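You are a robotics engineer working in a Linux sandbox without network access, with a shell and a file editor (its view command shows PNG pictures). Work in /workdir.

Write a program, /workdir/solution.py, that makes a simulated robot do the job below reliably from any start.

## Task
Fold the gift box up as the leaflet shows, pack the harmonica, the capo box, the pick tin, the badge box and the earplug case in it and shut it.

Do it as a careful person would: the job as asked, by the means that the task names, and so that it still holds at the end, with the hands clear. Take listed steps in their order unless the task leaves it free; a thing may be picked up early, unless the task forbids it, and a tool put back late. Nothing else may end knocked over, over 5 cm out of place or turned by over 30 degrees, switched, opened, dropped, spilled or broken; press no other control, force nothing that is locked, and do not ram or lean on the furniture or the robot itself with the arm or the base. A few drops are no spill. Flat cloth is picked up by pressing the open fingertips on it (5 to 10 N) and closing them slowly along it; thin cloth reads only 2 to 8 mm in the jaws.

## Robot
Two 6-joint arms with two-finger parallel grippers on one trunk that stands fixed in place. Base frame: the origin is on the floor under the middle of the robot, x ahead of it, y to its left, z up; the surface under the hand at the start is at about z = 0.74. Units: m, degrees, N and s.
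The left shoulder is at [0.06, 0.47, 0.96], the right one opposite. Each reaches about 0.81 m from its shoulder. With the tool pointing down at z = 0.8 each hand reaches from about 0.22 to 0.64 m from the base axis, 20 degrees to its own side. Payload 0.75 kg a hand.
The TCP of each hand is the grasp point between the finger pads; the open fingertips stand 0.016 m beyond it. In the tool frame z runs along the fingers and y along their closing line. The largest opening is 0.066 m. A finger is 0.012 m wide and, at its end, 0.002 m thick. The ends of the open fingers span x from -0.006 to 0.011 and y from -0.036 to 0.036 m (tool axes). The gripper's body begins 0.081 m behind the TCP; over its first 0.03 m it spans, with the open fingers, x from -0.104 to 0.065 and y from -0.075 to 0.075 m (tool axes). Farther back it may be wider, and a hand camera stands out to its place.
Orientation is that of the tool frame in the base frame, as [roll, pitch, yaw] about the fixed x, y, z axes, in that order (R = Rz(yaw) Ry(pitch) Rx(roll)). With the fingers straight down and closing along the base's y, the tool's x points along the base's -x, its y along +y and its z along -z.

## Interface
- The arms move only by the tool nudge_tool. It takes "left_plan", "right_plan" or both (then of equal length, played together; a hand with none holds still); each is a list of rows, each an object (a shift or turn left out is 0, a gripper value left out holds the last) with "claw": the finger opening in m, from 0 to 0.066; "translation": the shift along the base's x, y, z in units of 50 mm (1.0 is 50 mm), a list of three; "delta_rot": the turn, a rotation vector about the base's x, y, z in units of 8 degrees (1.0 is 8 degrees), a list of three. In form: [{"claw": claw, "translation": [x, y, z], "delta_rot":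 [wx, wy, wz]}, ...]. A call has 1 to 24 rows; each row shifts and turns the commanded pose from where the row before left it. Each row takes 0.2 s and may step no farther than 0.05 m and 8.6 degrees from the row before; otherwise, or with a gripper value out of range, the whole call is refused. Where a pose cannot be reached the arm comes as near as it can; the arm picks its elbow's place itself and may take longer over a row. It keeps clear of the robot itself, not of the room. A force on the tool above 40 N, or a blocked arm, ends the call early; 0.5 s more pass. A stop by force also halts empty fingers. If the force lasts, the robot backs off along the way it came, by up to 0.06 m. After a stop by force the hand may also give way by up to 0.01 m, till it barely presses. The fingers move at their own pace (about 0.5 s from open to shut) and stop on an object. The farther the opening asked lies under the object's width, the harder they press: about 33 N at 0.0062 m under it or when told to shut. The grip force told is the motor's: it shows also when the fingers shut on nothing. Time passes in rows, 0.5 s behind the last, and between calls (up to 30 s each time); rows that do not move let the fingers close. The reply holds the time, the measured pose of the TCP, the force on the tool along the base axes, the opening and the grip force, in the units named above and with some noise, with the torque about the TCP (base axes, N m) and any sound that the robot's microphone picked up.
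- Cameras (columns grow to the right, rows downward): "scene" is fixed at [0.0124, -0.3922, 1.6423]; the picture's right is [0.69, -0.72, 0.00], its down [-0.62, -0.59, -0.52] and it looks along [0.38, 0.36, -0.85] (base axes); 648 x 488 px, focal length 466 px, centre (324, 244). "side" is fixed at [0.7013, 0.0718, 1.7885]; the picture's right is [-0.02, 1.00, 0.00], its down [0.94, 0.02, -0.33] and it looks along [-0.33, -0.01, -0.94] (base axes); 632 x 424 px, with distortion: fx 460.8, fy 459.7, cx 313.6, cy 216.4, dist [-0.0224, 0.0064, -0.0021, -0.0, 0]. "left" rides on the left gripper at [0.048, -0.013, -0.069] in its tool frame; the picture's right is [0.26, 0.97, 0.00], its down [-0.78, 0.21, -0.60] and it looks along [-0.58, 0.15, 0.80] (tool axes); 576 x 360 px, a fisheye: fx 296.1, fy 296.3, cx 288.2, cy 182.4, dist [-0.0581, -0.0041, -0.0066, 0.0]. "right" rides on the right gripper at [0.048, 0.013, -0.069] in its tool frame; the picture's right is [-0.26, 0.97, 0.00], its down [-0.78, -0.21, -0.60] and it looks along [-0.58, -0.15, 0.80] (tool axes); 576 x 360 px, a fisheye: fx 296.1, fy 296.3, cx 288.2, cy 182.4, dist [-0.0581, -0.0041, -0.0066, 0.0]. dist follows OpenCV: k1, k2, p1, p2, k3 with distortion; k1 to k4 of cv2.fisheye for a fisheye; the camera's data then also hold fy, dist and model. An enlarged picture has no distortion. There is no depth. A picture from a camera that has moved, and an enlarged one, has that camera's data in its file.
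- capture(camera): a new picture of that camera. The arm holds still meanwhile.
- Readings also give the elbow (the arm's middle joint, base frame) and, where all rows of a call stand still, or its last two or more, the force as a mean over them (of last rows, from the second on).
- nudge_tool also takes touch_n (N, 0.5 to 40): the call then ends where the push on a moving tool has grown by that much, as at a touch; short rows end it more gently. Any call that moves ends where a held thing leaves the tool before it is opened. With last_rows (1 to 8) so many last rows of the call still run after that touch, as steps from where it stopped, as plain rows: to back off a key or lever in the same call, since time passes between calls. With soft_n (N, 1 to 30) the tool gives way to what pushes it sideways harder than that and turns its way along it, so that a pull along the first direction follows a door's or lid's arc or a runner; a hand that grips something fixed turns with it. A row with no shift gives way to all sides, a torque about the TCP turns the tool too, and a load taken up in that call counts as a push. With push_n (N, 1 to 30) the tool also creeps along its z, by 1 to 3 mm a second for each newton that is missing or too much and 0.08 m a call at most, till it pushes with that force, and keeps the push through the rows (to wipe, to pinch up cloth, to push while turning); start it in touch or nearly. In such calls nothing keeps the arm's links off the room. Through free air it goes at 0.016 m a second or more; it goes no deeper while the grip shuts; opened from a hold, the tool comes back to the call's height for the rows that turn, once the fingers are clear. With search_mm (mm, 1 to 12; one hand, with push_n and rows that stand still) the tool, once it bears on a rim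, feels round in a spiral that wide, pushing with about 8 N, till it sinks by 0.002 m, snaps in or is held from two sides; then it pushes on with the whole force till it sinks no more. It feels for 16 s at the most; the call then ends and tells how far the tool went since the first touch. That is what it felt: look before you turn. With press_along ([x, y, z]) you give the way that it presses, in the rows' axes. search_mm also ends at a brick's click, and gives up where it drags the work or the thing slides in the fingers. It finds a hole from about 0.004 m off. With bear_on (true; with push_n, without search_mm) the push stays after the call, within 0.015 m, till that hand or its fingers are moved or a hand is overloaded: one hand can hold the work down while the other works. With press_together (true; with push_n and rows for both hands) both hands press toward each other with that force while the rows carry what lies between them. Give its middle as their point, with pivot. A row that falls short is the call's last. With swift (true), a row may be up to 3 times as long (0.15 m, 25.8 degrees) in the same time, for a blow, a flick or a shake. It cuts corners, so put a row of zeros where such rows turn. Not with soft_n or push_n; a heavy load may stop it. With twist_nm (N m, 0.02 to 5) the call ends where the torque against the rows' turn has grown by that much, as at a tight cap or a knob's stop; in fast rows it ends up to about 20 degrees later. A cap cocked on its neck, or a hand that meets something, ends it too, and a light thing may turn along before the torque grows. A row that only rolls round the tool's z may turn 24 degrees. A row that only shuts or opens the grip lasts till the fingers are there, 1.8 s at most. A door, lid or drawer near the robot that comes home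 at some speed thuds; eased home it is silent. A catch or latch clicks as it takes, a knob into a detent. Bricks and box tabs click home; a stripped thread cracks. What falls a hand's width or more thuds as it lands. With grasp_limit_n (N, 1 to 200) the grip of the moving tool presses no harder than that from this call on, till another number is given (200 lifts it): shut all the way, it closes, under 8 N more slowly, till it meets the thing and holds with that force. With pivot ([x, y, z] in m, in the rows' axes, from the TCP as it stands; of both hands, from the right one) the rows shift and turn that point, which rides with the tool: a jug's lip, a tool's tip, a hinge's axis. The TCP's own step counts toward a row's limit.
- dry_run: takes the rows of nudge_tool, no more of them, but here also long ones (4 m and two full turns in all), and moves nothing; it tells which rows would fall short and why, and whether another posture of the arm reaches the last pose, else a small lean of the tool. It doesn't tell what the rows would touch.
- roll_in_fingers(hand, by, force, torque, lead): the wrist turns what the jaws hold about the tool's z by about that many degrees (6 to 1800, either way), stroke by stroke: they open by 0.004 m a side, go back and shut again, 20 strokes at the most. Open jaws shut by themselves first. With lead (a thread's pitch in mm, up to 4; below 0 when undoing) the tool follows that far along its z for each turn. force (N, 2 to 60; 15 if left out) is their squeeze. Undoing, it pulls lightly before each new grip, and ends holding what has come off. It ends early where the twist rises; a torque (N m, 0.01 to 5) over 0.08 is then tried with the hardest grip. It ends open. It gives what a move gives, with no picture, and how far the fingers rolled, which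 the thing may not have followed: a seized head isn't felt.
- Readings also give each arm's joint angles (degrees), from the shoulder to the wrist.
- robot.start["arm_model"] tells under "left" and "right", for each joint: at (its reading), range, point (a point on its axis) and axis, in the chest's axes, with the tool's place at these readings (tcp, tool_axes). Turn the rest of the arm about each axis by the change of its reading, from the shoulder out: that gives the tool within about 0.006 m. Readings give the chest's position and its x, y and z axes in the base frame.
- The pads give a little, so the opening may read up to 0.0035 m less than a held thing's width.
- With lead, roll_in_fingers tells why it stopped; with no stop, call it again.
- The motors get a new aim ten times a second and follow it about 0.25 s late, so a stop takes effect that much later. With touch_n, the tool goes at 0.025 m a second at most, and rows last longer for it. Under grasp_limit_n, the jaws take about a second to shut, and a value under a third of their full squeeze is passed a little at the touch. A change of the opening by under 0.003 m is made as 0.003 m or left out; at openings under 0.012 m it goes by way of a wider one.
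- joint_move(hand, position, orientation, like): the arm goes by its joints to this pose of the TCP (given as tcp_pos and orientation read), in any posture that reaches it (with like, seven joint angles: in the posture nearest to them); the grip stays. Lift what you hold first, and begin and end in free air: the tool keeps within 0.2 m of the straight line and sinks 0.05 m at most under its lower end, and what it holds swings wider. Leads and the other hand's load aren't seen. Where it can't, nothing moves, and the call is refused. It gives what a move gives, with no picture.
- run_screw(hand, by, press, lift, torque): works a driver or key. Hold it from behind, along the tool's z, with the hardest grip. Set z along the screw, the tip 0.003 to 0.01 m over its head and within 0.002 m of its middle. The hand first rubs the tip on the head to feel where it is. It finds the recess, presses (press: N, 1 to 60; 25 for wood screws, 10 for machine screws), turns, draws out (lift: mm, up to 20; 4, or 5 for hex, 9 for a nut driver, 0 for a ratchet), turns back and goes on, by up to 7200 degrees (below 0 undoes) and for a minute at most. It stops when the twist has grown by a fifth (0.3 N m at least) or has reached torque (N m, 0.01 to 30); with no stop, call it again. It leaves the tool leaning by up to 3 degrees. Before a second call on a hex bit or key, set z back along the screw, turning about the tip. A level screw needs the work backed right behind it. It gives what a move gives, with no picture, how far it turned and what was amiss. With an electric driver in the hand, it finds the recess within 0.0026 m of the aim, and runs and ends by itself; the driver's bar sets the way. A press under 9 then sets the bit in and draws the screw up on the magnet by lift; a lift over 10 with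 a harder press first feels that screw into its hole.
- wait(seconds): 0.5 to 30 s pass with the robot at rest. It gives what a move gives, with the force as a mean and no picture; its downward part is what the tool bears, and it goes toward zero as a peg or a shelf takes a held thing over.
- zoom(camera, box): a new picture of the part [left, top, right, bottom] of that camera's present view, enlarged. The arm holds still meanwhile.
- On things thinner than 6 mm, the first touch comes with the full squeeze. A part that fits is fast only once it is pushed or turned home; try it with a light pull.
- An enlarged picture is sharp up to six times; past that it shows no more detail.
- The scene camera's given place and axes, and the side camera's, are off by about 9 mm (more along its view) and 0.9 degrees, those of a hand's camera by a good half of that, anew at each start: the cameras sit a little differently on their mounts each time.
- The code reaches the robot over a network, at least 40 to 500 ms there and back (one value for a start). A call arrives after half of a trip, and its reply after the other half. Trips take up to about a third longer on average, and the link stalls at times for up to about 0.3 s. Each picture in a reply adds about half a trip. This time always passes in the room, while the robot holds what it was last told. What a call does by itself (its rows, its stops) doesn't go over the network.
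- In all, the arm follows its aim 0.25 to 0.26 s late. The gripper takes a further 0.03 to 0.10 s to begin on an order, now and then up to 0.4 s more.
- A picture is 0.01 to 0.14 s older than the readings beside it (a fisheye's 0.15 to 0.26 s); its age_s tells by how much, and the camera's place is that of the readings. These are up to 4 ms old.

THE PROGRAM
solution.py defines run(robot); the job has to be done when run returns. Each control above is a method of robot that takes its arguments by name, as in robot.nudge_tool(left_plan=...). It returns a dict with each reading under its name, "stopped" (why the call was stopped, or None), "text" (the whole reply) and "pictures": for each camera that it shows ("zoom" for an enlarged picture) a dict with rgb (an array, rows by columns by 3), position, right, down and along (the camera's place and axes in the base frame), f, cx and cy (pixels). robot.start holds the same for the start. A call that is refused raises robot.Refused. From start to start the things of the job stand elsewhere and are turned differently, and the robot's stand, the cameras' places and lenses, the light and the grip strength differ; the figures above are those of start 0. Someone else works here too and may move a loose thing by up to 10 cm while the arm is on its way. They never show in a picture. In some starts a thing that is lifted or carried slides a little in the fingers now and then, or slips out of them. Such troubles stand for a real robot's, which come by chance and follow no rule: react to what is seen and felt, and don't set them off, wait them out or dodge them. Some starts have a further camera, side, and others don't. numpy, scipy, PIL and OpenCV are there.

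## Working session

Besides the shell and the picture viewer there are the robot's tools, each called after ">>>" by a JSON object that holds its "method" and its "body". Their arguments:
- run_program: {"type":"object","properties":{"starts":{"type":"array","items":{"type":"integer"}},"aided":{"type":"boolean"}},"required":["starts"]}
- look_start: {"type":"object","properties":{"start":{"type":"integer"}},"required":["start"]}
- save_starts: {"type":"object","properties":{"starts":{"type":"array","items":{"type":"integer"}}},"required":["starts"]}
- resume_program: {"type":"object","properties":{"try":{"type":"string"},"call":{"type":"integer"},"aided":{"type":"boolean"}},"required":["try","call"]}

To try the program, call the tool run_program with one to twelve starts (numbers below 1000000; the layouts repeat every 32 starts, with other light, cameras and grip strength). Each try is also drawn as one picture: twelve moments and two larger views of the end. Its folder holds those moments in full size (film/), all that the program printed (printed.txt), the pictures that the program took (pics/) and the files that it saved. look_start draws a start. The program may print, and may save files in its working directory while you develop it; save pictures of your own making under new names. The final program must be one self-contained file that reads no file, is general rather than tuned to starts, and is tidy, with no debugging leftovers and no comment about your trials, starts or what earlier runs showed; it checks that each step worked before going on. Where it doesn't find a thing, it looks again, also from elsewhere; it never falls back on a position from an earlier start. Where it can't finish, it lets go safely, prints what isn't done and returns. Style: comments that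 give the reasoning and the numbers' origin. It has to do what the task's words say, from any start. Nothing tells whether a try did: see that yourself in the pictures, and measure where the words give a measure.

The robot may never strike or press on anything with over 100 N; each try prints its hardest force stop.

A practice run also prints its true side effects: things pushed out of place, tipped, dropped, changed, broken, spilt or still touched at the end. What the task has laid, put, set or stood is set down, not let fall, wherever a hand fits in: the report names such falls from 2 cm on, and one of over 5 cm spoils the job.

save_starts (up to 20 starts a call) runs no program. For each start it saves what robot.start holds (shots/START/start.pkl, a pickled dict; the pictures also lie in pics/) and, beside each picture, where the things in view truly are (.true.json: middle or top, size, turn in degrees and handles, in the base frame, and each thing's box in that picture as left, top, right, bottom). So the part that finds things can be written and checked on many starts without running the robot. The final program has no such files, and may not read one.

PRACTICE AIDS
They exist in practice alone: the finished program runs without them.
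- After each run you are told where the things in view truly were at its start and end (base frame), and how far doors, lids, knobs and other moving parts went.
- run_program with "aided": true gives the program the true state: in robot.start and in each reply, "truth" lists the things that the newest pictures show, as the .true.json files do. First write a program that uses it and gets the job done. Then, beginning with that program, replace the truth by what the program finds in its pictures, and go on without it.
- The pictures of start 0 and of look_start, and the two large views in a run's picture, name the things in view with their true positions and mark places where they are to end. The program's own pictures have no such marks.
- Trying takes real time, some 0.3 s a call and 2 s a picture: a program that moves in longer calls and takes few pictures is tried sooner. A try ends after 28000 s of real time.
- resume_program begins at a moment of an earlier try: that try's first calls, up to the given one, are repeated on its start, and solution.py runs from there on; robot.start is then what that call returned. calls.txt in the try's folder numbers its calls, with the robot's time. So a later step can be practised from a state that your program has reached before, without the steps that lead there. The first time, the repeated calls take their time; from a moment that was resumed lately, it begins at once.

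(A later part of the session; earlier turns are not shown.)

View /workdir/tmp/m223.png

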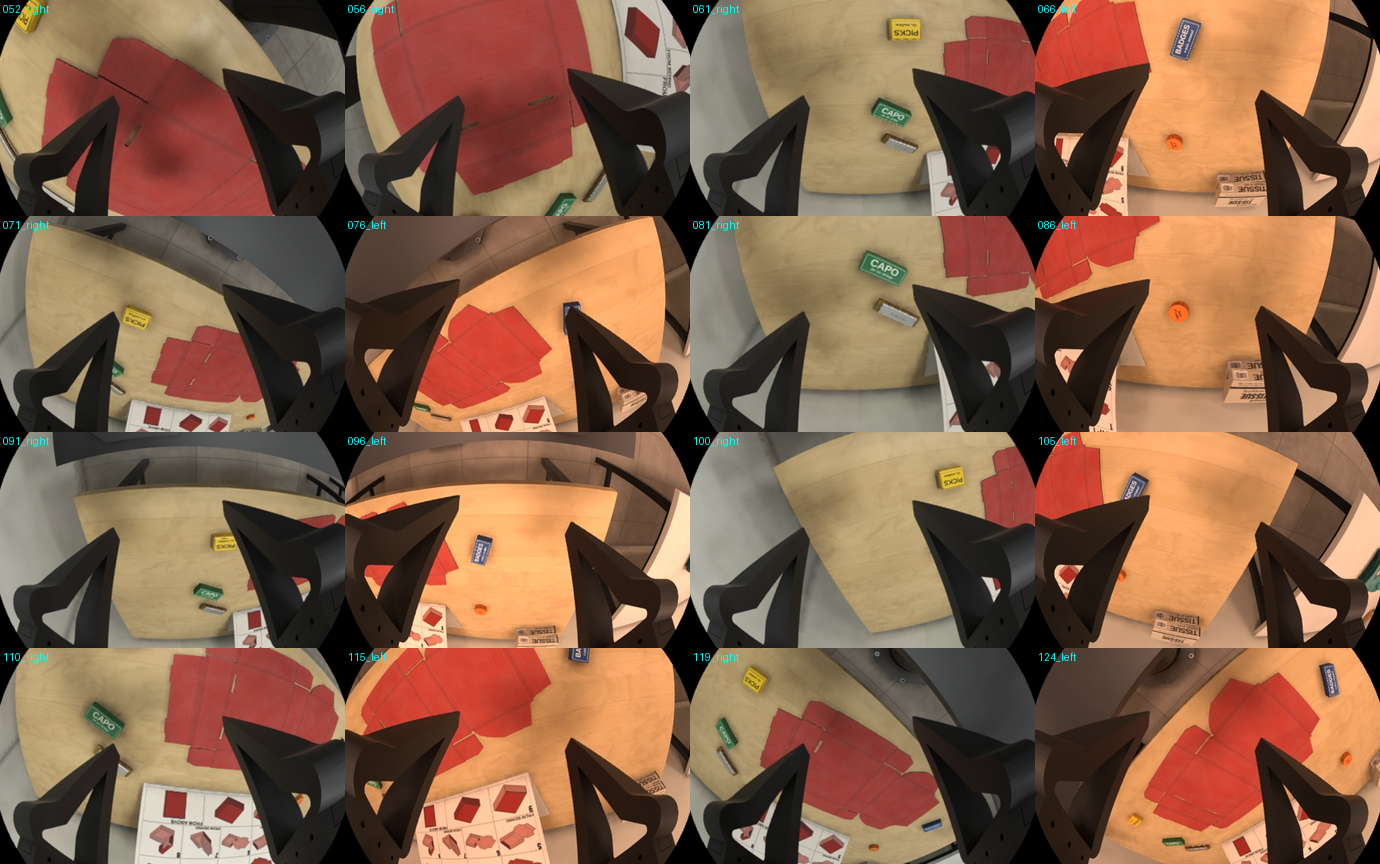

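View /workdir/tmp/m212.png

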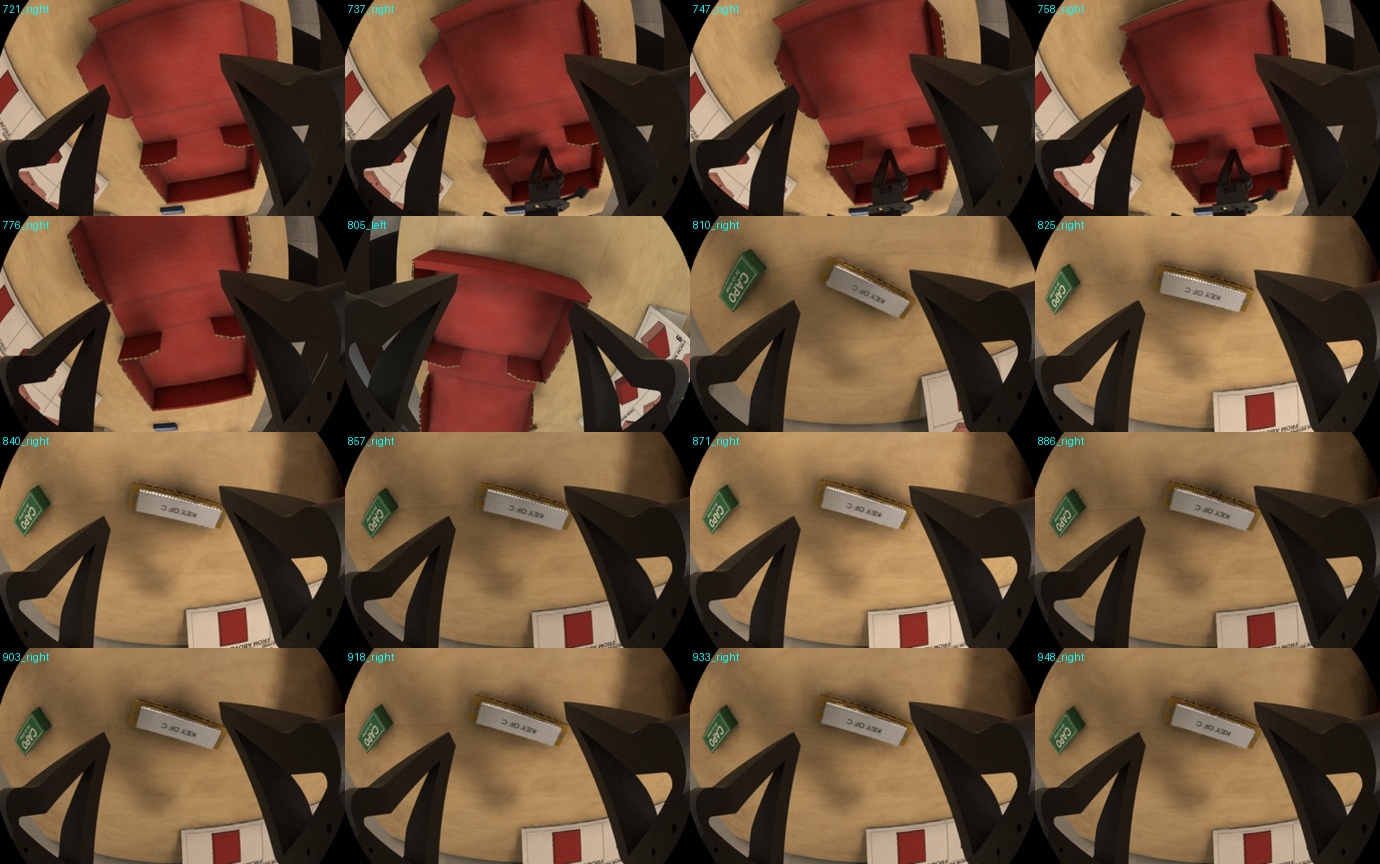

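```bash
cd /workdir && md5sum solution.py && wc -l src/* && cat src/a_geometry.py
```

```text
d1f4c86908cd932834b5348842883529  solution.py
   254 src/a_geometry.py
   248 src/b_motion.py
   318 src/c_blank.py
    85 src/d_things.py
   238 src/e_bench.py
   410 src/f_folds.py
   201 src/g_carry.py
   192 src/h_job.py
  1946 total
"""Folds a roll-end gift box, packs five things into it and shuts it.

The hand cameras do all the measuring. The flat blank serves as their calibration target, and a hinged model of it is
fitted to the pictures before and after each fold. Card springs back, so every crease that has to stay by itself is
bent well past its angle. One hand holds the light box down while the other folds.

Poses are 4x4 matrices in metres and angles are in degrees. Places on the box are in millimetres in the box's own axes:
the origin is under the middle of its floor, +y points to the lid, +x away from the robot and +z up.
"""
from itertools import cycle, product

import cv2
import numpy as np
from scipy.optimize import least_squares
from scipy.spatial.transform import Rotation

TABLE = 0.74
UP = np.array([0, 0, 1.0])


class Trouble(Exception):
    """A move was cut short, or a check found that a step did not work."""


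# ---------------------------------------------------------------------------------------------------------- geometry

def unit(v):
    return np.asarray(v, float) / np.linalg.norm(v)


def cos_sin(angle):
    return np.cos(np.radians(angle)), np.sin(np.radians(angle))


def turn(vector):
    """The rotation matrix of a rotation vector."""
    return cv2.Rodrigues(np.radians(np.asarray(vector, float)))[0]


def turn_vector(R):
    return np.degrees(Rotation.from_matrix(R).as_rotvec())


def pose(position=(0, 0, 0), R=np.eye(3)):
    T = np.eye(4)
    T[:3, :3], T[:3, 3] = R, position
    return T


def inverse(T):
    return pose(-T[:3, :3].T @ T[:3, 3], T[:3, :3].T)


def apply(T, points):
    return np.asarray(points) @ T[:3, :3].T + T[:3, 3]


def about(point, vector):
    """A turn about an axis through the point."""
    R = turn(vector)
    return pose(np.asarray(point) - R @ point, R)


def on_table(x, y, yaw):
    return pose((x, y, TABLE), turn(UP * yaw))


def heading(v):
    return np.degrees(np.arctan2(v[1], v[0]))


def blend(A, B, share):
    R = turn(turn_vector(B[:3, :3] @ A[:3, :3].T) * share) @ A[:3, :3]
    return pose(A[:3, 3] + (B - A)[:3, 3] * share, R)


def apart(A, B):
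    """The distance and the angle between two poses."""
    return np.linalg.norm((A - B)[:3, 3]), np.linalg.norm(turn_vector(B[:3, :3] @ A[:3, :3].T))


def pointing(azimuth, lean, spin=0):
    """The fingers down, leaning out toward the azimuth and spun about themselves."""
    return turn(UP * azimuth) @ turn([0, -lean, 0]) @ np.diag([-1.0, 1, -1]) @ turn(UP * spin)


# -------------------------------------------------------------------------------------------------------- kinematics

# The links are those of robot.start["arm_model"]: the upper arm is 0.3 m with a 0.06 m offset at the elbow.
UPPER_ARM, CRANK, FOREARM, HAND = np.hypot(0.06, 0.3), np.degrees(np.arctan2(0.06, 0.3)), 0.3, 0.1997
SIDE = {'left': 1, 'right': -1}
SHOULDER = {hand: np.array([0.06, 0.47 * side, 0.96]) for hand, side in SIDE.items()}
SENSE = {'left': np.array([-1, 1, 1, -1, 1, -1.0]), 'right': np.ones(6)}
LOWEST, HIGHEST = np.array([-170, -100, 4, -170, -100, -170]), np.array([170, 67, 175, 170, 121, 170])


def chain(hand, q):
    """The TCP's pose, the six joint axes and a point on each."""
    a = q * SENSE[hand]
    shoulder, waist = SHOULDER[hand], turn(UP * a[0])
    elbow = shoulder + waist @ turn([0, a[1] + CRANK, 0])[:, 2] * UPPER_ARM
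    forearm = waist @ turn([0, a[1] + a[2], 0])
    wrist = elbow + forearm[:, 2] * FOREARM
    rolled = forearm @ turn(UP * a[3])
    R = rolled @ turn([0, a[4], 0]) @ turn(UP * a[5])
    axes = np.array([UP, waist[:, 1], waist[:, 1], forearm[:, 2], rolled[:, 1], R[:, 2]]) * SENSE[hand][:, None]
    return pose(wrist + R[:, 2] * HAND, R), axes, np.array([shoulder, shoulder, elbow, wrist, wrist, wrist])


def forward(hand, q):
    return chain(hand, q)[0]


def joints_for(hand, T, near=None):
    """The elbow-up joint angles for a TCP pose, with the wrist as near as possible to `near`; None if too far."""
    wrist = T[:3, 3] - T[:3, 2] * HAND - SHOULDER[hand]
    d = np.linalg.norm(wrist)
    if d > UPPER_ARM + FOREARM - 1e-4:
        return None
    rise, inner, elbow = np.degrees(np.arccos([wrist[2] / d,
                                               (UPPER_ARM ** 2 + d * d - FOREARM ** 2) / (2 * UPPER_ARM * d),
                                               (UPPER_ARM ** 2 + FOREARM ** 2 - d * d) / (2 * UPPER_ARM * FOREARM)]))
    a = [heading(wrist), rise - inner - CRANK, 180 - elbow + CRANK]
    M = (turn(UP * a[0]) @ turn([0, a[1] + a[2], 0])).T @ T[:3, :3]
    a += [heading(M[:, 2]), np.degrees(np.arccos(np.clip(M[2, 2], -1, 1))), heading([-M[2, 0], M[2, 1]])]
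    q = np.array(a) * SENSE[hand]
    if near is None:
        return q
    flipped = q * [1, 1, 1, 1, -1, 1] + [0, 0, 0, 180, 0, 180]
    return min((near + (c - near + 180) % 360 - 180 for c in (q, flipped)), key=lambda c: abs(c - near).sum())


def gravity(hand, q):
    """The joint torques from the links' own weight; the masses (kg) are estimates for a light arm of this size."""
    T, axes, at = chain(hand, q)
    links = [(1, 0.79, at[1] + (at[2] - at[1]) * 0.7), (2, 0.32, at[2] + (at[4] - at[2]) * 0.35),
             (3, 0.41, at[2] + (at[4] - at[2]) * 0.85), (4, 0.12, apply(T, [0, 0, -0.155])),
             (5, 0.85, apply(T, [-0.02, 0, -0.1]))]
    return sum((axes * np.cross(middle - at, -9.81 * mass * UP)).sum(1) * (np.arange(6) <= last)
               for last, mass, middle in links)


# ----------------------------------------------------------------------------------------------------------- pictures

class Picture:
    """A picture with its lens and its camera's pose T."""

    def __init__(self, data):
        self.rgb = data['rgb']
        axes = np.array([data['right'], data['down'], data['along']]).T
        self.T = pose(data['position'], Rotation.from_matrix(axes).as_matrix())
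        self.focal = np.array([data['f'], data.get('fy', data['f'])])
        self.centre = np.array([data['cx'], data['cy']])
        self.k = np.array(data.get('dist', np.zeros(5)), float)
        self.fisheye = data.get('model') == 'fisheye'
        self.smooth = cv2.GaussianBlur(self.rgb.astype('f'), (0, 0), 0.8)
        self.colour = colours(self.smooth)

    def spread(self, angle):
        k, a2 = self.k, angle * angle
        return 1 + a2 * (k[0] + a2 * (k[1] + a2 * (k[2] + a2 * k[3])))

    def project(self, points, T=None):
        Q = apply(inverse(self.T if T is None else T), points)
        if self.fisheye:
            r = np.hypot(Q[..., 0], Q[..., 1]) + 1e-12
            angle = np.minimum(np.arctan2(r, Q[..., 2]), 1.35)
            return Q[..., :2] * (angle * self.spread(angle) / r)[..., None] * self.focal + self.centre
        # The fixed cameras only give a first guess, so their slight distortion is left out.
        return Q[..., :2] / np.maximum(Q[..., 2:], 1e-3) * self.focal + self.centre

    def rays(self, pixels, T=None):
        """The directions, in the base's axes, in which pixels of a hand camera look."""
        m = (pixels - self.centre) / self.focal
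        angle = r = np.linalg.norm(m, axis=-1, keepdims=True) + 1e-12
        for _ in range(12):
            angle = np.minimum(r / self.spread(angle), 1.35)
        return np.concatenate([m * np.sin(angle) / r, np.cos(angle)], -1) @ (self.T if T is None else T)[:3, :3].T

    def sample(self, layer, pixels):
        pixels = pixels.astype('f')
        return cv2.remap(layer.astype('f'), pixels[..., 0], pixels[..., 1], cv2.INTER_LINEAR)


def colours(image):
    """Masks of the colours that matter. They are told from the table's wood by the logarithms of red over green and
    blue over green, which shade and a camera's colour cast leave alone. The bounds lie midway between the materials:
    card (0.7, 0.2), orange (0.4, -0.45), yellow (0, -0.8), green (-0.5, 0.05), blue (-0.4, 0.6), steel (-0.1, 0.27)."""
    red, green, blue = np.log(image + 6).transpose(2, 0, 1)
    a, b = red - green, blue - green
    woody = (a > 0.03) & (a < 0.32) & (b > -0.55) & (b < -0.21) & (green > 4.1)
    wood = [np.median(c[woody]) for c in (a, b, green)] if woody.sum() > 500 else (0.18, -0.37, 5.0)
    a, b = a - wood[0], b - wood[1]
    dark = (np.log(image.max(2) + 6) < wood[2] - 0.95) & (a > -0.45) & (a < 0.7)  # strong colours show even in shade
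    found = {'card': (a > 0.42) & (b > -0.08), 'orange': (a > 0.25) & (b < -0.15),
             'yellow': (abs(a) < 0.2) & (b < -0.3), 'green': (a < -0.2) & (b < -0.9 * a),
             'blue': (a < -0.1) & (b > 0.38), 'pale': (a > -0.22) & (a < 0.02) & (b > 0.13) & (b < 0.4),
             'wood': np.hypot(a - 0.01, b) < 0.1, 'brass': (a > 0.04) & (a < 0.35) & (a - b > 0.17) & (b < 0)}
    return {'dark': dark, **{name: mask & ~dark for name, mask in found.items()}}


GRID = 0.002  # the cell of the maps of the table, which cover the arms' whole reach on it
CELLS = np.stack(np.meshgrid(np.arange(0.1, 0.86, GRID), np.arange(-0.7, 0.7, GRID), indexing='ij'), -1)


def cells(points):
    index = np.clip(np.round((np.asarray(points)[..., :2] - CELLS[0, 0]) / GRID), 0, np.array(CELLS.shape[:2]) - 1)
    return tuple(np.moveaxis(index.astype('i'), -1, 0))


def painted(polygons, margin=0):
    """A map of the polygons, widened by a margin in mm."""
    mask = np.zeros(CELLS.shape[:2], np.uint8)
    for polygon in polygons:
        cv2.fillPoly(mask, [np.array(cells(polygon)).T[:, ::-1].copy()], 1)
    return cv2.dilate(mask, cv2.getStructuringElement(cv2.MORPH_ELLIPSE, (2 * int(margin / GRID / 1e3) + 1,) * 2)) > 0


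def from_above(picture, layer, height=0.0):
    """A layer of the picture as a map of the plane at this height over the table."""
    points = np.dstack([CELLS, np.full(CELLS.shape[:2], TABLE + height)])
    return picture.sample(layer, picture.project(points))


def best_match(evidence, polygons, yaws, rim):
    """Where on a map the polygons have the most evidence inside and the least in a rim round them: score, x, y, yaw."""
    half = int(np.linalg.norm(np.concatenate(polygons), axis=1).max() / GRID) + rim + 1
    best = (-np.inf, 0, 0, 0)
    for yaw in yaws:
        inside = np.zeros((2 * half + 1,) * 2, np.uint8)
        for polygon in polygons:
            cv2.fillPoly(inside, [np.round(polygon @ turn(UP * yaw)[:2, :2].T / GRID + half).astype('i')[:, ::-1]], 1)
        around = cv2.dilate(inside, np.ones((2 * rim + 1,) * 2, np.uint8)) - inside
        kernel = (inside / inside.sum() - around / around.sum()) / 2
        score = cv2.filter2D(evidence, -1, kernel.astype('f'), borderType=cv2.BORDER_CONSTANT)
        cell = np.unravel_index(score.argmax(), score.shape)
        best = max(best, (score[cell], *CELLS[cell], yaw))
    return best


def climb(score, x, steps):
    """Maximises a score that is not smooth by trying steps up and down each variable, halving them three times."""
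    x, best = np.array(x, float), score(np.array(x, float))
    for scale in (1, 1 / 2, 1 / 4, 1 / 8):
        for _ in range(8):
            before = best
            for step in np.r_[np.diag(steps), -np.diag(steps)] * scale:
                if (value := score(x + step)) > best:
                    x, best = x + step, value
            if best == before:
                break
    return x, best
```

```bash
cd /workdir && cat src/d_things.py
```

```text
# ----------------------------------------------------------------------------------------------- the things to pack

# name: length, width and height in mm; the colours that it shows; those of its print and glare, which decide nothing
THINGS = {
    'harmonica': ((102, 27, 20), ('pale', 'brass'), ('yellow',)),
    'capo box': ((82, 36, 20), ('green',), ('pale',)),
    'pick tin': ((56, 40, 18), ('yellow',), ('pale', 'brass')),
    'badge box': ((72, 34, 18), ('blue',), ('pale',)),
    'earplug case': ((42, 42, 20), ('orange',), ('pale', 'brass')),
}


class Thing:
    """One of the things, lying at x, y with its length along yaw. The size (mm) tells which face is down."""

    def __init__(self, name, x=0, y=0, yaw=0, size=None, floor=0.0):
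        self.name, self.size, self.floor = name, np.array(THINGS[name][0] if size is None else size), floor
        self.T = pose(UP * floor) @ on_table(x, y, yaw)
        self.xy, self.yaw = np.array([x, y]), yaw
        self.round = self.size[0] == self.size[1]

    def moved(self, x, y, yaw):
        return Thing(self.name, x, y, yaw, self.size, self.floor)

    def corners(self, margin=0):
        """The corners of its two ends; the earplug case, which is as wide as long, is a disc."""
        (length, width, height), half = self.size, self.size / 2 + (margin, margin, 0)
        ring = np.array(cos_sin(np.arange(0, 360, 20))).T if length in (width, height) else product((1, -1), repeat=2)
        points = [(a, b, end) if self.round else (a, end, b) for a, b in ring for end in (1, -1)]
        return apply(self.T, (np.array(points) * half + UP * height / 2) / 1e3)

    def outline(self, margin=0):
        """Its footprint on the table."""
        hull = cv2.convexHull(self.corners(margin)[:, :2].astype('f'))[:, 0]
        return np.c_[hull, np.full(len(hull), TABLE)]

    def clearance(self, points):
        (x, y, z), (length, width, height) = abs(apply(inverse(self.T), points)).T, self.size / 1e3
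        beyond = [np.hypot(x, y) - length / 2] if self.round else [x - length / 2, y - width / 2]
        return np.max([*beyond, z - height], 0).min()


def likeness(picture, name):
    """+1 where the picture has the thing's colours, -1 where it has others, 0 where it is dark (fingers, print)."""
    _, own, neutral = THINGS[name]
    colour = picture.colour
    layer = np.where(sum(colour[c] for c in ('wood', 'card', 'green', 'blue', 'yellow', 'orange', 'pale')), -1.0, 0.0)
    layer[sum(colour[c] for c in neutral) > 0] = 0
    layer[sum(colour[c] for c in own) > 0] = 1
    # Pale patches far longer than any of the things are the leaflet, the floor or a wall.
    count, patches, stats, _ = cv2.connectedComponentsWithStats(
        cv2.morphologyEx(colour['pale'].astype(np.uint8), cv2.MORPH_OPEN, np.ones((3, 3), np.uint8)))
    for i in 1 + np.flatnonzero(stats[1:count, cv2.CC_STAT_AREA] > 150):
        rays = picture.rays(np.argwhere(patches == i)[::7, ::-1])
        spots = rays[:, :2] * (picture.T[2, 3] - TABLE - 0.02) / np.maximum(-rays[:, 2:], 0.1)
        if np.ptp(spots, axis=0).max() > 0.16:
            layer[patches == i] = -1
    return layer.astype('f')


def fit_thing(picture, thing, layer):
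    """Slides and turns the thing till its silhouette covers its colours; also gives how well it does (1 at best)."""
    def silhouette(x, margin=0):
        hull = cv2.convexHull(picture.project(thing.moved(*x).corners(margin)).astype('f'))
        return cv2.fillConvexPoly(np.zeros(layer.shape, np.uint8), np.round(hull * 16).astype('i'), 1, shift=4)

    def score(x):
        inside = silhouette(x)
        return cv2.mean(layer, inside)[0] - cv2.mean(layer, silhouette(x, 7) - inside)[0]

    x, best = climb(score, [*thing.xy, thing.yaw], [0.006, 0.006, 8])
    pixels = picture.project(thing.moved(*x).corners())
    whole = (pixels > 0).all() and (pixels < layer.shape[::-1]).all()
    return thing.moved(*x), best / 2 * whole


def find_thing(picture, guesses, region):
    """The best match within a region of the table's map for any of the ways that a thing may lie, and its quality."""
    layer, fits = likeness(picture, guesses[0].name), []
    for thing in guesses:
        evidence = np.where(region, from_above(picture, layer, thing.floor + thing.size[2] / 2e3), -1).astype('f')
        footprint = thing.moved(0, 0, 0).outline(2)[:, :2]
        _, *x = best_match(evidence, [footprint], [0] if thing.round else range(0, 180, 12), rim=4)
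        fits.append(fit_thing(picture, thing.moved(*x), layer))
    return max(fits, key=lambda fit: fit[1])
```

```bash
cd /workdir && cat src/g_carry.py
```

```text
# -------------------------------------------------------------------------------------------------- moving the things

GRIP = 12  # N: ample for 100 g, and light enough for a carton
FOUND = 0.52  # a true match scores over 0.55 and a false one under 0.47


class Carrier(Folder):
    """Finding the things, and carrying them."""

    def __init__(self, robot):
        super().__init__(robot)
        self.things, self.fallen = {}, set()
        self.taken = np.zeros(CELLS.shape[:2], bool)  # where the box and the hands need the table

    def nearest_arm(self, xy):
        return self.arms['left' if xy[1] > 0.02 * self.box.T[1, 1] else 'right']

    def over_box(self, xy):
        return bool(abs(self.local(np.r_[xy, TABLE])).max() < 100)

    def view_of(self, arm, xy, distance):
        """A picture of a spot on the table from this far behind the fingertips."""
        target = np.r_[xy, TABLE + 0.01]
        leans = (pose(target, pointing(heading(target - SHOULDER[arm.hand]), lean))
                 for lean in range(-25 if xy[0] < PLATFORM[0] + 0.09 else 0, 41, 5))  # to see past the platform
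        poses = (self.lifted([T @ pose((0.2 * distance + 0.02, 0, -distance))])[0] for T in leans)
        self.park(self.other(arm))
        self.go(arm, next((T for T in poses if arm.stretch(T) < EASY_STRETCH), self.parked(arm)), OPEN)
        picture = self.view(arm)
        self.note_table(picture)
        if self.over_box(xy) and not self.locate(arm, picture=picture):
            self.look_at_lid()
        return picture

    def spot(self, picture, name, xy, radius):
        """Looks for a thing around a spot and notes where it is."""
        guesses = [self.things.get(name, Thing(name))]
        if name in self.fallen:  # it may lie on its side, and in the box also on top of another thing
            length, width, height = THINGS[name][0]
            guesses = [Thing(name), Thing(name, size=(length, height, width))]
            guesses += [Thing(name, floor=0.022)] * self.over_box(xy)
        thing, quality = find_thing(picture, guesses, np.linalg.norm(CELLS - xy, axis=2) < radius)
        found = quality > FOUND - 0.07 * self.over_box(thing.xy)  # shade and neighbours leave less contrast in there
        if found:
            self.things[name] = thing
        return found

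    def survey(self, *names):
        """Looks over the table till all these things are found. The views overlap where the fingers hide a part."""
        missing = set(names)
        for x, y in ((0.45, 0.38), (0.27, 0.28), (0.58, 0.36), (0.27, 0.42), (0.38, 0.48), (0.5, 0.2), (0.28, 0.1)):
            for side in (-1, 1):
                if missing:
                    xy = np.array([x, y * side])
                    picture = self.view_of(self.nearest_arm(xy), xy, 0.22)
                    missing -= {name for name in missing if self.spot(picture, name, xy, 0.3)}
        if missing:
            raise Trouble(f'cannot find the {" or the ".join(sorted(missing))}')

    def seek(self, name):
        """Finds a thing from close by. It may have been moved or have slipped, so the search widens."""
        for _ in range(4):
            xy = self.things[name].xy
            arm = self.nearest_arm(xy)
            if not any(self.spot(self.view_of(arm, xy, distance), name, xy, radius)
                       for distance, radius in ((0.08, 0.09), (0.2, 0.25))):
                self.survey(name)
            elif np.linalg.norm(self.things[name].xy - xy) < 0.03:
                return
        raise Trouble(f'cannot make out the {name}')

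    def strain(self, arm, T, gap, name):
        """What speaks against a pose of the hand: a long reach, a wrist near its limit, a touch on anything known,
        and its body over what is not bare table, since something tall may stand there."""
        q = arm.joints(T)
        if q is None or arm.stretch(T) > EASY_STRETCH + 0.012:
            return np.inf
        points, card = apply(T, gripper(gap)), self.box.points()
        card = card[card[:, 2] > TABLE + 0.02]
        card = np.concatenate([card - UP * up for up in (0, 0.04, 0.08)])  # the lid overhangs, and the hand comes down
        room = min(self.box.clearance(points), body_clearance(T, card) - 0.005,
                   apply(T, BODY)[:, 2].min() - TABLE - 0.03, (points[:, ::2] - PLATFORM).max(1).min() - 0.015,
                   *(thing.clearance(points) for thing in self.things.values() if thing.name != name))
        return (1e3 * max(arm.stretch(T) - EASY_STRETCH + 0.02, 0) + 5e3 * max(0.003 - room, 0)
                + 0.6 * (self.wood[cells(apply(T, BODY))] < 0).sum()
                + 0.03 * abs(q[5]) + 0.5 * max(abs(q[5]) - 140, 0) + 0.5 * max(20 - abs(q[4]), 0))

    def plan(self, arm, thing, places):
        """The least strained way to grip a thing across its width and set it on one of the places (pose, cost). The
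        hand may lean along the thing, the same at both ends, and come a little askew, as the jaws square it up."""
        spins = range(0, 360, 15) if thing.round else (0, 180)
        skews = (0,) if thing.round else (0, -12, 12)
        best = (np.inf, None, None, None)
        for lean in range(-30, 41, 10):
            def hand(T, spin):  # the fingers touch with their ends, so these go just below the thing's middle
                return T @ pose(UP * (thing.size[2] / 2e3 - 0.0025), pointing(spin, lean))

            picks = [(self.strain(arm, T, min(thing.size[1] + 22, OPEN), thing.name) + abs(skew), T)
                     for spin, skew in product(spins, skews) for T in [hand(thing.T, spin + skew)]]
            puts = [(self.strain(arm, T, thing.size[1] + 8, thing.name) + cost, T, place)
                    for (place, cost), spin in product(places, spins) for T in [hand(place, spin)]]
            if puts:
                pick, put = (min(options, key=lambda option: option[0]) for options in (picks, puts))
                best = min(best, (pick[0] + put[0] + 0.2 * abs(lean), pick[1], *put[1:]), key=lambda option: option[0])
        return best

    def carry(self, arm, thing, pick, put, place, into_box):
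        """Picks a thing up, carries it low and sets it down."""
        width = thing.size[1]
        self.park(self.other(arm))
        self.go(arm, pose(UP * 0.025) @ pick, min(width + 22, OPEN), height=0.05)
        self.settle(arm)
        self.line(arm, pick, step=0.008, free=True)
        self.settle(arm)
        self.claw(arm, 0, limit=GRIP)
        if not width - 5 < arm.gap < width + 3:
            raise Trouble(f'the {thing.name} is not between the fingers')
        try:
            before = self.box.T
            # The thing hides many of the box's edges. If the box seems farther off than the two arms ever differ by,
            # the hand looks again from higher up.
            for height in (0.045, 0.14):
                self.box.T = before
                self.go(arm, self.lifted([put], height)[0], height=0.045)
                if not into_box or not self.locate(arm) or apart(before, self.box.T)[0] < 0.01:
                    break
            put, place = (self.box.T @ inverse(before) @ T for T in (put, place))
            self.line(arm, self.lifted([put], 0.045)[0], pose(UP * 0.012) @ put, step=0.012, free=True)
            self.settle(arm)
            self.line(arm, put, step=0.004)
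            self.settle(arm)
            if arm.gap < width - 5:
                raise Trouble(f'the {thing.name} has slipped out')
            if arm.now()[2, 3] > put[2, 3] + 0.025:  # higher than on any other thing
                raise Trouble(f'the {thing.name} rests on a wall')
        except Trouble:
            self.wait(1)
            if arm.gap < width - 5:
                self.fallen.add(thing.name)
                self.things[thing.name] = thing.moved(*arm.now()[:2, 3], thing.yaw)
            else:
                self.go(arm, pick, height=0.045)  # back to where it came from, rather than letting it fall
            raise
        self.claw(arm, width + 7)
        self.fallen.discard(thing.name)
        self.things[thing.name] = Thing(thing.name, *place[:2, 3], heading(place[:, 0]), thing.size)
        self.line(arm, self.lifted([put], 0.05)[0], step=0.012)

    def pull(self, arm, thing):
        """Hooks the shut fingertips behind a thing that is too far to grip, and draws it some 8 cm nearer."""
        azimuth = heading(thing.xy - SHOULDER[arm.hand][:2])
        away = np.r_[cos_sin(azimuth), 0]
        behind = min(thing.size[:2] / 2e3 / (abs(away @ thing.T[:3, :2]) + 1e-6)) + 0.022

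        def at(distance):
            place = apply(thing.T, UP * 0.009) + away * distance
            poses = [pose(place, pointing(azimuth, lean)) for lean in range(0, 46, 3)]
            return next((T for T in poses if arm.stretch(T) < EASY_STRETCH), poses[-1])

        self.go(arm, pose(UP * 0.025) @ at(behind), 0)
        self.settle(arm)
        self.line(arm, *map(at, behind - np.linspace(0, 0.09, 4)), step=0.008)
        self.rise(arm)
        self.things[thing.name] = thing.moved(*thing.xy - 0.075 * away[:2], thing.yaw)

    def free_spots(self, thing):
        """The nearest spots of bare table where a thing, lying along x, is out of the way and easy to grip."""
        others = painted([other.outline() for other in self.things.values() if other.name != thing.name], 4)
        bare = (cv2.blur(self.wood, (7, 7)) > 0) | painted([thing.outline()], 14)
        fits = np.ones(CELLS.shape[:2], bool)
        for free, room in ((bare, (30, 30)), (~others, (24, 56)), (~self.taken, (12, 12))):
            kernel = np.ones(((thing.size[:2] + room) / GRID / 1e3).astype('i'), np.uint8)
            fits &= cv2.erode(free.astype(np.uint8), kernel) > 0
        spots = CELLS[::10, ::10][fits[::10, ::10]]
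        spots = spots[(spots[:, 0] > 0.3) & (np.linalg.norm(abs(spots) - SHOULDER['left'][:2], axis=1) < 0.54)]
        distances = np.linalg.norm(spots - thing.xy, axis=1)
        return [(pose(UP * 0.001) @ on_table(*spots[i], 0), 100 * distances[i]) for i in distances.argsort()[:6]]

    def bring(self, name, there, places_in_box=None):
        """Moves a thing till it is seen to be there: into the box if one grip serves both ends, else to a free spot.
        A thing that has fallen is taken up and set down properly, if a hand can get at it."""
        for _ in range(10):
            try:
                self.seek(name)
                thing = self.things[name]
                if there(thing) and name not in self.fallen:
                    return
                arm = self.nearest_arm(thing.xy)
                direct = self.plan(arm, thing, places_in_box(thing) if places_in_box else [])
                plan = direct if direct[0] < 90 else self.plan(arm, thing, self.free_spots(thing))
                if plan[0] < 150:
                    self.carry(arm, thing, *plan[1:], into_box=plan is direct)
                elif there(thing):
                    return
                else:
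                    self.pull(arm, thing)
            except Trouble as trouble:
                print(f'move the {name}: {trouble}')
                for arm in self.at_work(self.front, self.rear):
                    self.back_off(arm)
        raise Trouble(f'could not move the {name}')
```

```bash
cd /workdir && cat src/h_job.py
```

```text
# ------------------------------------------------------------------------------------------------------------ the job

# Where each thing lies in the box, with its length along x (mm), and how far the hand leans toward the lid to keep the
# wedge of its fingers off the nearest wall. This leaves a finger's room between them, and room for wings and flap.
# The long things go in from the back to the front, so that opening fingers nudge them away from the flap's way.
PLACES = {'harmonica': (-29, 50, -14), 'capo box': (-36, 8, 0), 'pick tin': (49, -26, 6),
          'badge box': (-30, -38, 15), 'earplug case': (56, 33, -6)}
# The table that the hands sweep around the box while they fold it (mm).
ELBOW_ROOM = symmetric([(55, -345), (55, -200), (200, -150), (200, 265), (110, 345), (45, 380)])


class Job(Carrier):
    """The steps of the job."""

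    def station(self, x=0.395, y=-0.06):
        """The box square to the robot. At the default place both arms reach all that they have to fold."""
        side = np.sign(self.box.T[1, 1])
        return pose(UP * (self.box.T[2, 3] - TABLE)) @ Box.lying(x, y * side, 90 - 90 * side).T

    def find_all(self):
        self.find_box()
        self.calibrate_arms()
        self.survey(*THINGS)
        # To raise a near panel, a finger has to stand on the table 0.156 m this side of the box's middle. The blank
        # may hide the table's edge in places, so the nearer readings count. The platform needs 0.415 m in any case.
        bare = cv2.blur(self.wood, (5, 15))[:, abs(CELLS[0, :, 1]) < 0.35] > 0.5
        edge = np.percentile(CELLS[bare.argmax(0)[bare.any(0)], 0, 0], 25)
        self.outer = self.station(np.clip(edge + 0.172, 0.415, 0.455))

    def make_room(self):
        sweep = [Box(blend(self.box.T, self.outer, share)) for share in np.linspace(0, 1, 12)]
        self.taken = painted([outline for box in sweep for outline in box.outlines()], 15) | painted(
            [apply(T, np.c_[ELBOW_ROOM, np.zeros(len(ELBOW_ROOM))] / 1e3) for T in (self.outer, self.station(0.36))])

        def clear(thing):
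            return not (painted([thing.outline()]) & self.taken).any()

        for name in THINGS:
            if not clear(self.things[name]):
                self.bring(name, clear)
        self.park(self.rear)
        self.look(self.front, -130)

    def raise_sides(self):
        front, rear = self.front, self.rear
        self.crease(front, 'near side', self.outer, (-90, -40, 0), (-1, 0, 0), 53, TO_LID, tilt=8)
        self.crease(front, 'far side', self.station(0.34), (90, -40, 0), AWAY, 53, TO_LID, tilt=8)
        # The inner wall's edge is lifted a little now, while a finger can still pin the card: the roll starts under it.
        # The pin stands in the middle of the 7 mm strip between the two walls, or the wrong crease would bend.
        self.crease(front, 'inner', self.station(), (0, -133.4, 0), TO_FRONT, 52, AWAY, slightly=True)
        self.slide(self.station(), front)
        self.hold(rear, (0, 100, 0), (0, -0.6, -1), 20)
        for side in (NEAR, FAR):
            ears = [WHICH[side] + 'front ear', WHICH[side] + 'back ear']
            self.box.angle.update(dict.fromkeys(ears, -22))  # they meet the card as the side goes over, and bend back
            self.overbend(front, WHICH[side] + 'side', (96.5 * side, -15, 0), (side, 0, 0), 53, (0, 0.15, -1), TO_FRONT,
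                          93, lead=16 + 6 * side, also=ears)  # the arm is softer at the far side

    def fold_front_ears(self):
        self.front_ear(NEAR)
        self.front_ear(FAR)

    def roll_front_wall(self):
        def action():
            if self.box.angle['front'] < 18:
                self.hold(self.rear, (5, -40, 0), (0.15, -0.8, -1), 24)
                self.look(self.front, -170, 'inner')
                self.lift_front()
            self.hold(self.rear, (0, 62, 0), (0, -0.6, -1), 20)
            # Seen from behind, the wall stands out against the table.
            self.look(self.front, -110, 'front', 'inner', *(['top'] if self.box.angle['top'] else []), top=TO_FRONT)
            if self.box.angle['front'] < 18:
                return
            try:
                self.roll()
                self.press_home()
            finally:
                if self.box.angle['front'] < 90:
                    self.claw(self.front, OPEN)  # or the springing wall would cling to the fingers and lift the box
                    self.rise(self.front, 0.08)

        self.attempt('lock the front wall', self.front, action, lambda: self.box.angle['front'] == 90, tries=5)
        for side in (NEAR, FAR):
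            self.box.angle.update({WHICH[side] + 'side': 90, WHICH[side] + 'front ear': 90})

    def fold_back_ears(self):
        front = self.front
        self.line(front, self.tips((-5, -71, 12), (0, 0.09, -1), AWAY), angle=4)  # it holds the box by the roll
        self.claw(front, 0)
        front.contact = np.zeros(3)
        self.push(front, 10)
        self.look(self.rear, 130, 'near back ear', 'far back ear')
        self.back_ear(NEAR)
        self.back_ear(FAR)
        self.push(front, 0)
        self.claw(front, 30)
        self.rise(front, 0.07)
        self.park(front)

    def fold_wings_and_flap(self):
        """These need the table under the lid, so they are creased before the back wall goes up."""
        rear = self.rear
        self.crease(rear, 'near wing', self.outer, (-85.3, 217, 0), (-1, 0, 0), 45, TO_FRONT)
        self.crease(rear, 'far wing', self.station(0.385), (85.3, 217, 0), AWAY, 45, TO_FRONT)
        self.crease(rear, 'flap', self.station(), (0, 266.2, 0), TO_LID, 45, AWAY)
        self.slide(self.station(), rear)
        self.hold(self.front, (0, 33, 0), (0, 0.22, -1), 20)
        for side in (NEAR, FAR):
            hinge = (91.8 * side, 215, 0)
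            self.overbend(rear, WHICH[side] + 'wing', hinge, (side, 0, 0), 45, (0, -0.1, -1), TO_FRONT, 92)
        # The flap is left short of square: its spring against the front wall is what keeps the lid shut.
        self.overbend(rear, 'flap', (0, 272.7, 0), TO_LID, 45, (0.1, 0, -1), AWAY, 72)

    def stand_back_wall(self, *hold):
        def action():
            self.hold(self.front, *hold)
            if self.box.angle['back'] < 18:
                self.lift_lid()
            self.raise_back()
            self.rise(self.front, 0.07)

        def raised():
            self.look_at_lid()
            return self.box.angle['back'] >= 35

        self.attempt('raise the back wall', self.rear, action, raised)

    def raise_back_wall(self):
        self.slide(self.station(0.38, 0), self.rear)  # where both hands reach into it
        self.stand_back_wall((25, -15, 0), (0, 0.25, -1), 20)

    def pack(self, name):
        x, y, lean = PLACES[name]

        def places(thing):
            flat = pose(self.point((x, y, CARD + 1)), turn(UP * heading(self.vector(AWAY))))
            axis = np.cross(UP, self.vector(TO_LID))
            return [(pose(UP * thing.size[1] / 2e3 * abs(cos_sin(angle)[1])) @ about(flat[:3, 3], axis * angle) @ flat,
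                     0.3 * abs(angle - lean)) for angle in (lean - 6, lean, lean + 6)]

        def inside(thing):
            corners = self.local(thing.outline())
            return abs(corners[:, 0]).max() < 89 and -61 < corners[:, 1].min() and corners[:, 1].max() < 70

        self.bring(name, inside, places)

    def shut(self):
        forces = iter((12, 20, 26, 26))  # more force pushes a wing past a thing that is in its way

        def opening():  # from the near side, the lid's edges stand out against the table
            self.park(self.rear)
            place = np.array([-130, 5, 140])
            self.go(self.front, self.tips(place, self.outward(self.front, place, 8), AWAY), OPEN)
            if not self.locate(self.front, 'back', 'lid'):
                self.look(self.front, -130, 'back', 'lid')
            return 180 - self.box.angle['back'] - self.box.angle['lid']

        def action():
            if self.box.angle['back'] < 28:  # something has pressed it down again
                self.stand_back_wall(*ON_ROLL)
            if self.box.angle['back'] + self.box.angle['lid'] < 166:  # the flap is not in yet
                self.close_lid()
                if opening() > 14:
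                    return
            self.press_seam(next(forces))

        self.look_at_lid()
        self.attempt('shut the lid', self.rear, action, lambda: opening() < 3, tries=4)
        self.park(self.front)

    def steps(self):
        return [('find the box and the things', self.find_all), ('make room', self.make_room),
                ('raise the sides', self.raise_sides), ('fold the front ears in', self.fold_front_ears),
                ('roll the front wall over', self.roll_front_wall), ('fold the back ears in', self.fold_back_ears),
                ('fold the wings and the flap', self.fold_wings_and_flap),
                ('raise the back wall', self.raise_back_wall),
                *((f'pack the {name}', lambda name=name: self.pack(name)) for name in THINGS),
                ('shut the box', self.shut)]


def run(robot):
    job = Job(robot)
    steps = job.steps()
    for i, (what, step) in enumerate(steps):
        try:
            step()
        except (Trouble, ValueError) as trouble:  # the latter comes from a fit that has nothing to work on
            print(f'Stopped: {trouble}. Not done: {"; ".join(what for what, _ in steps[i:])}.')
            for arm in job.arms.values():
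                job.back_off(arm)
            return
    print('The box is folded, packed and shut.')
```

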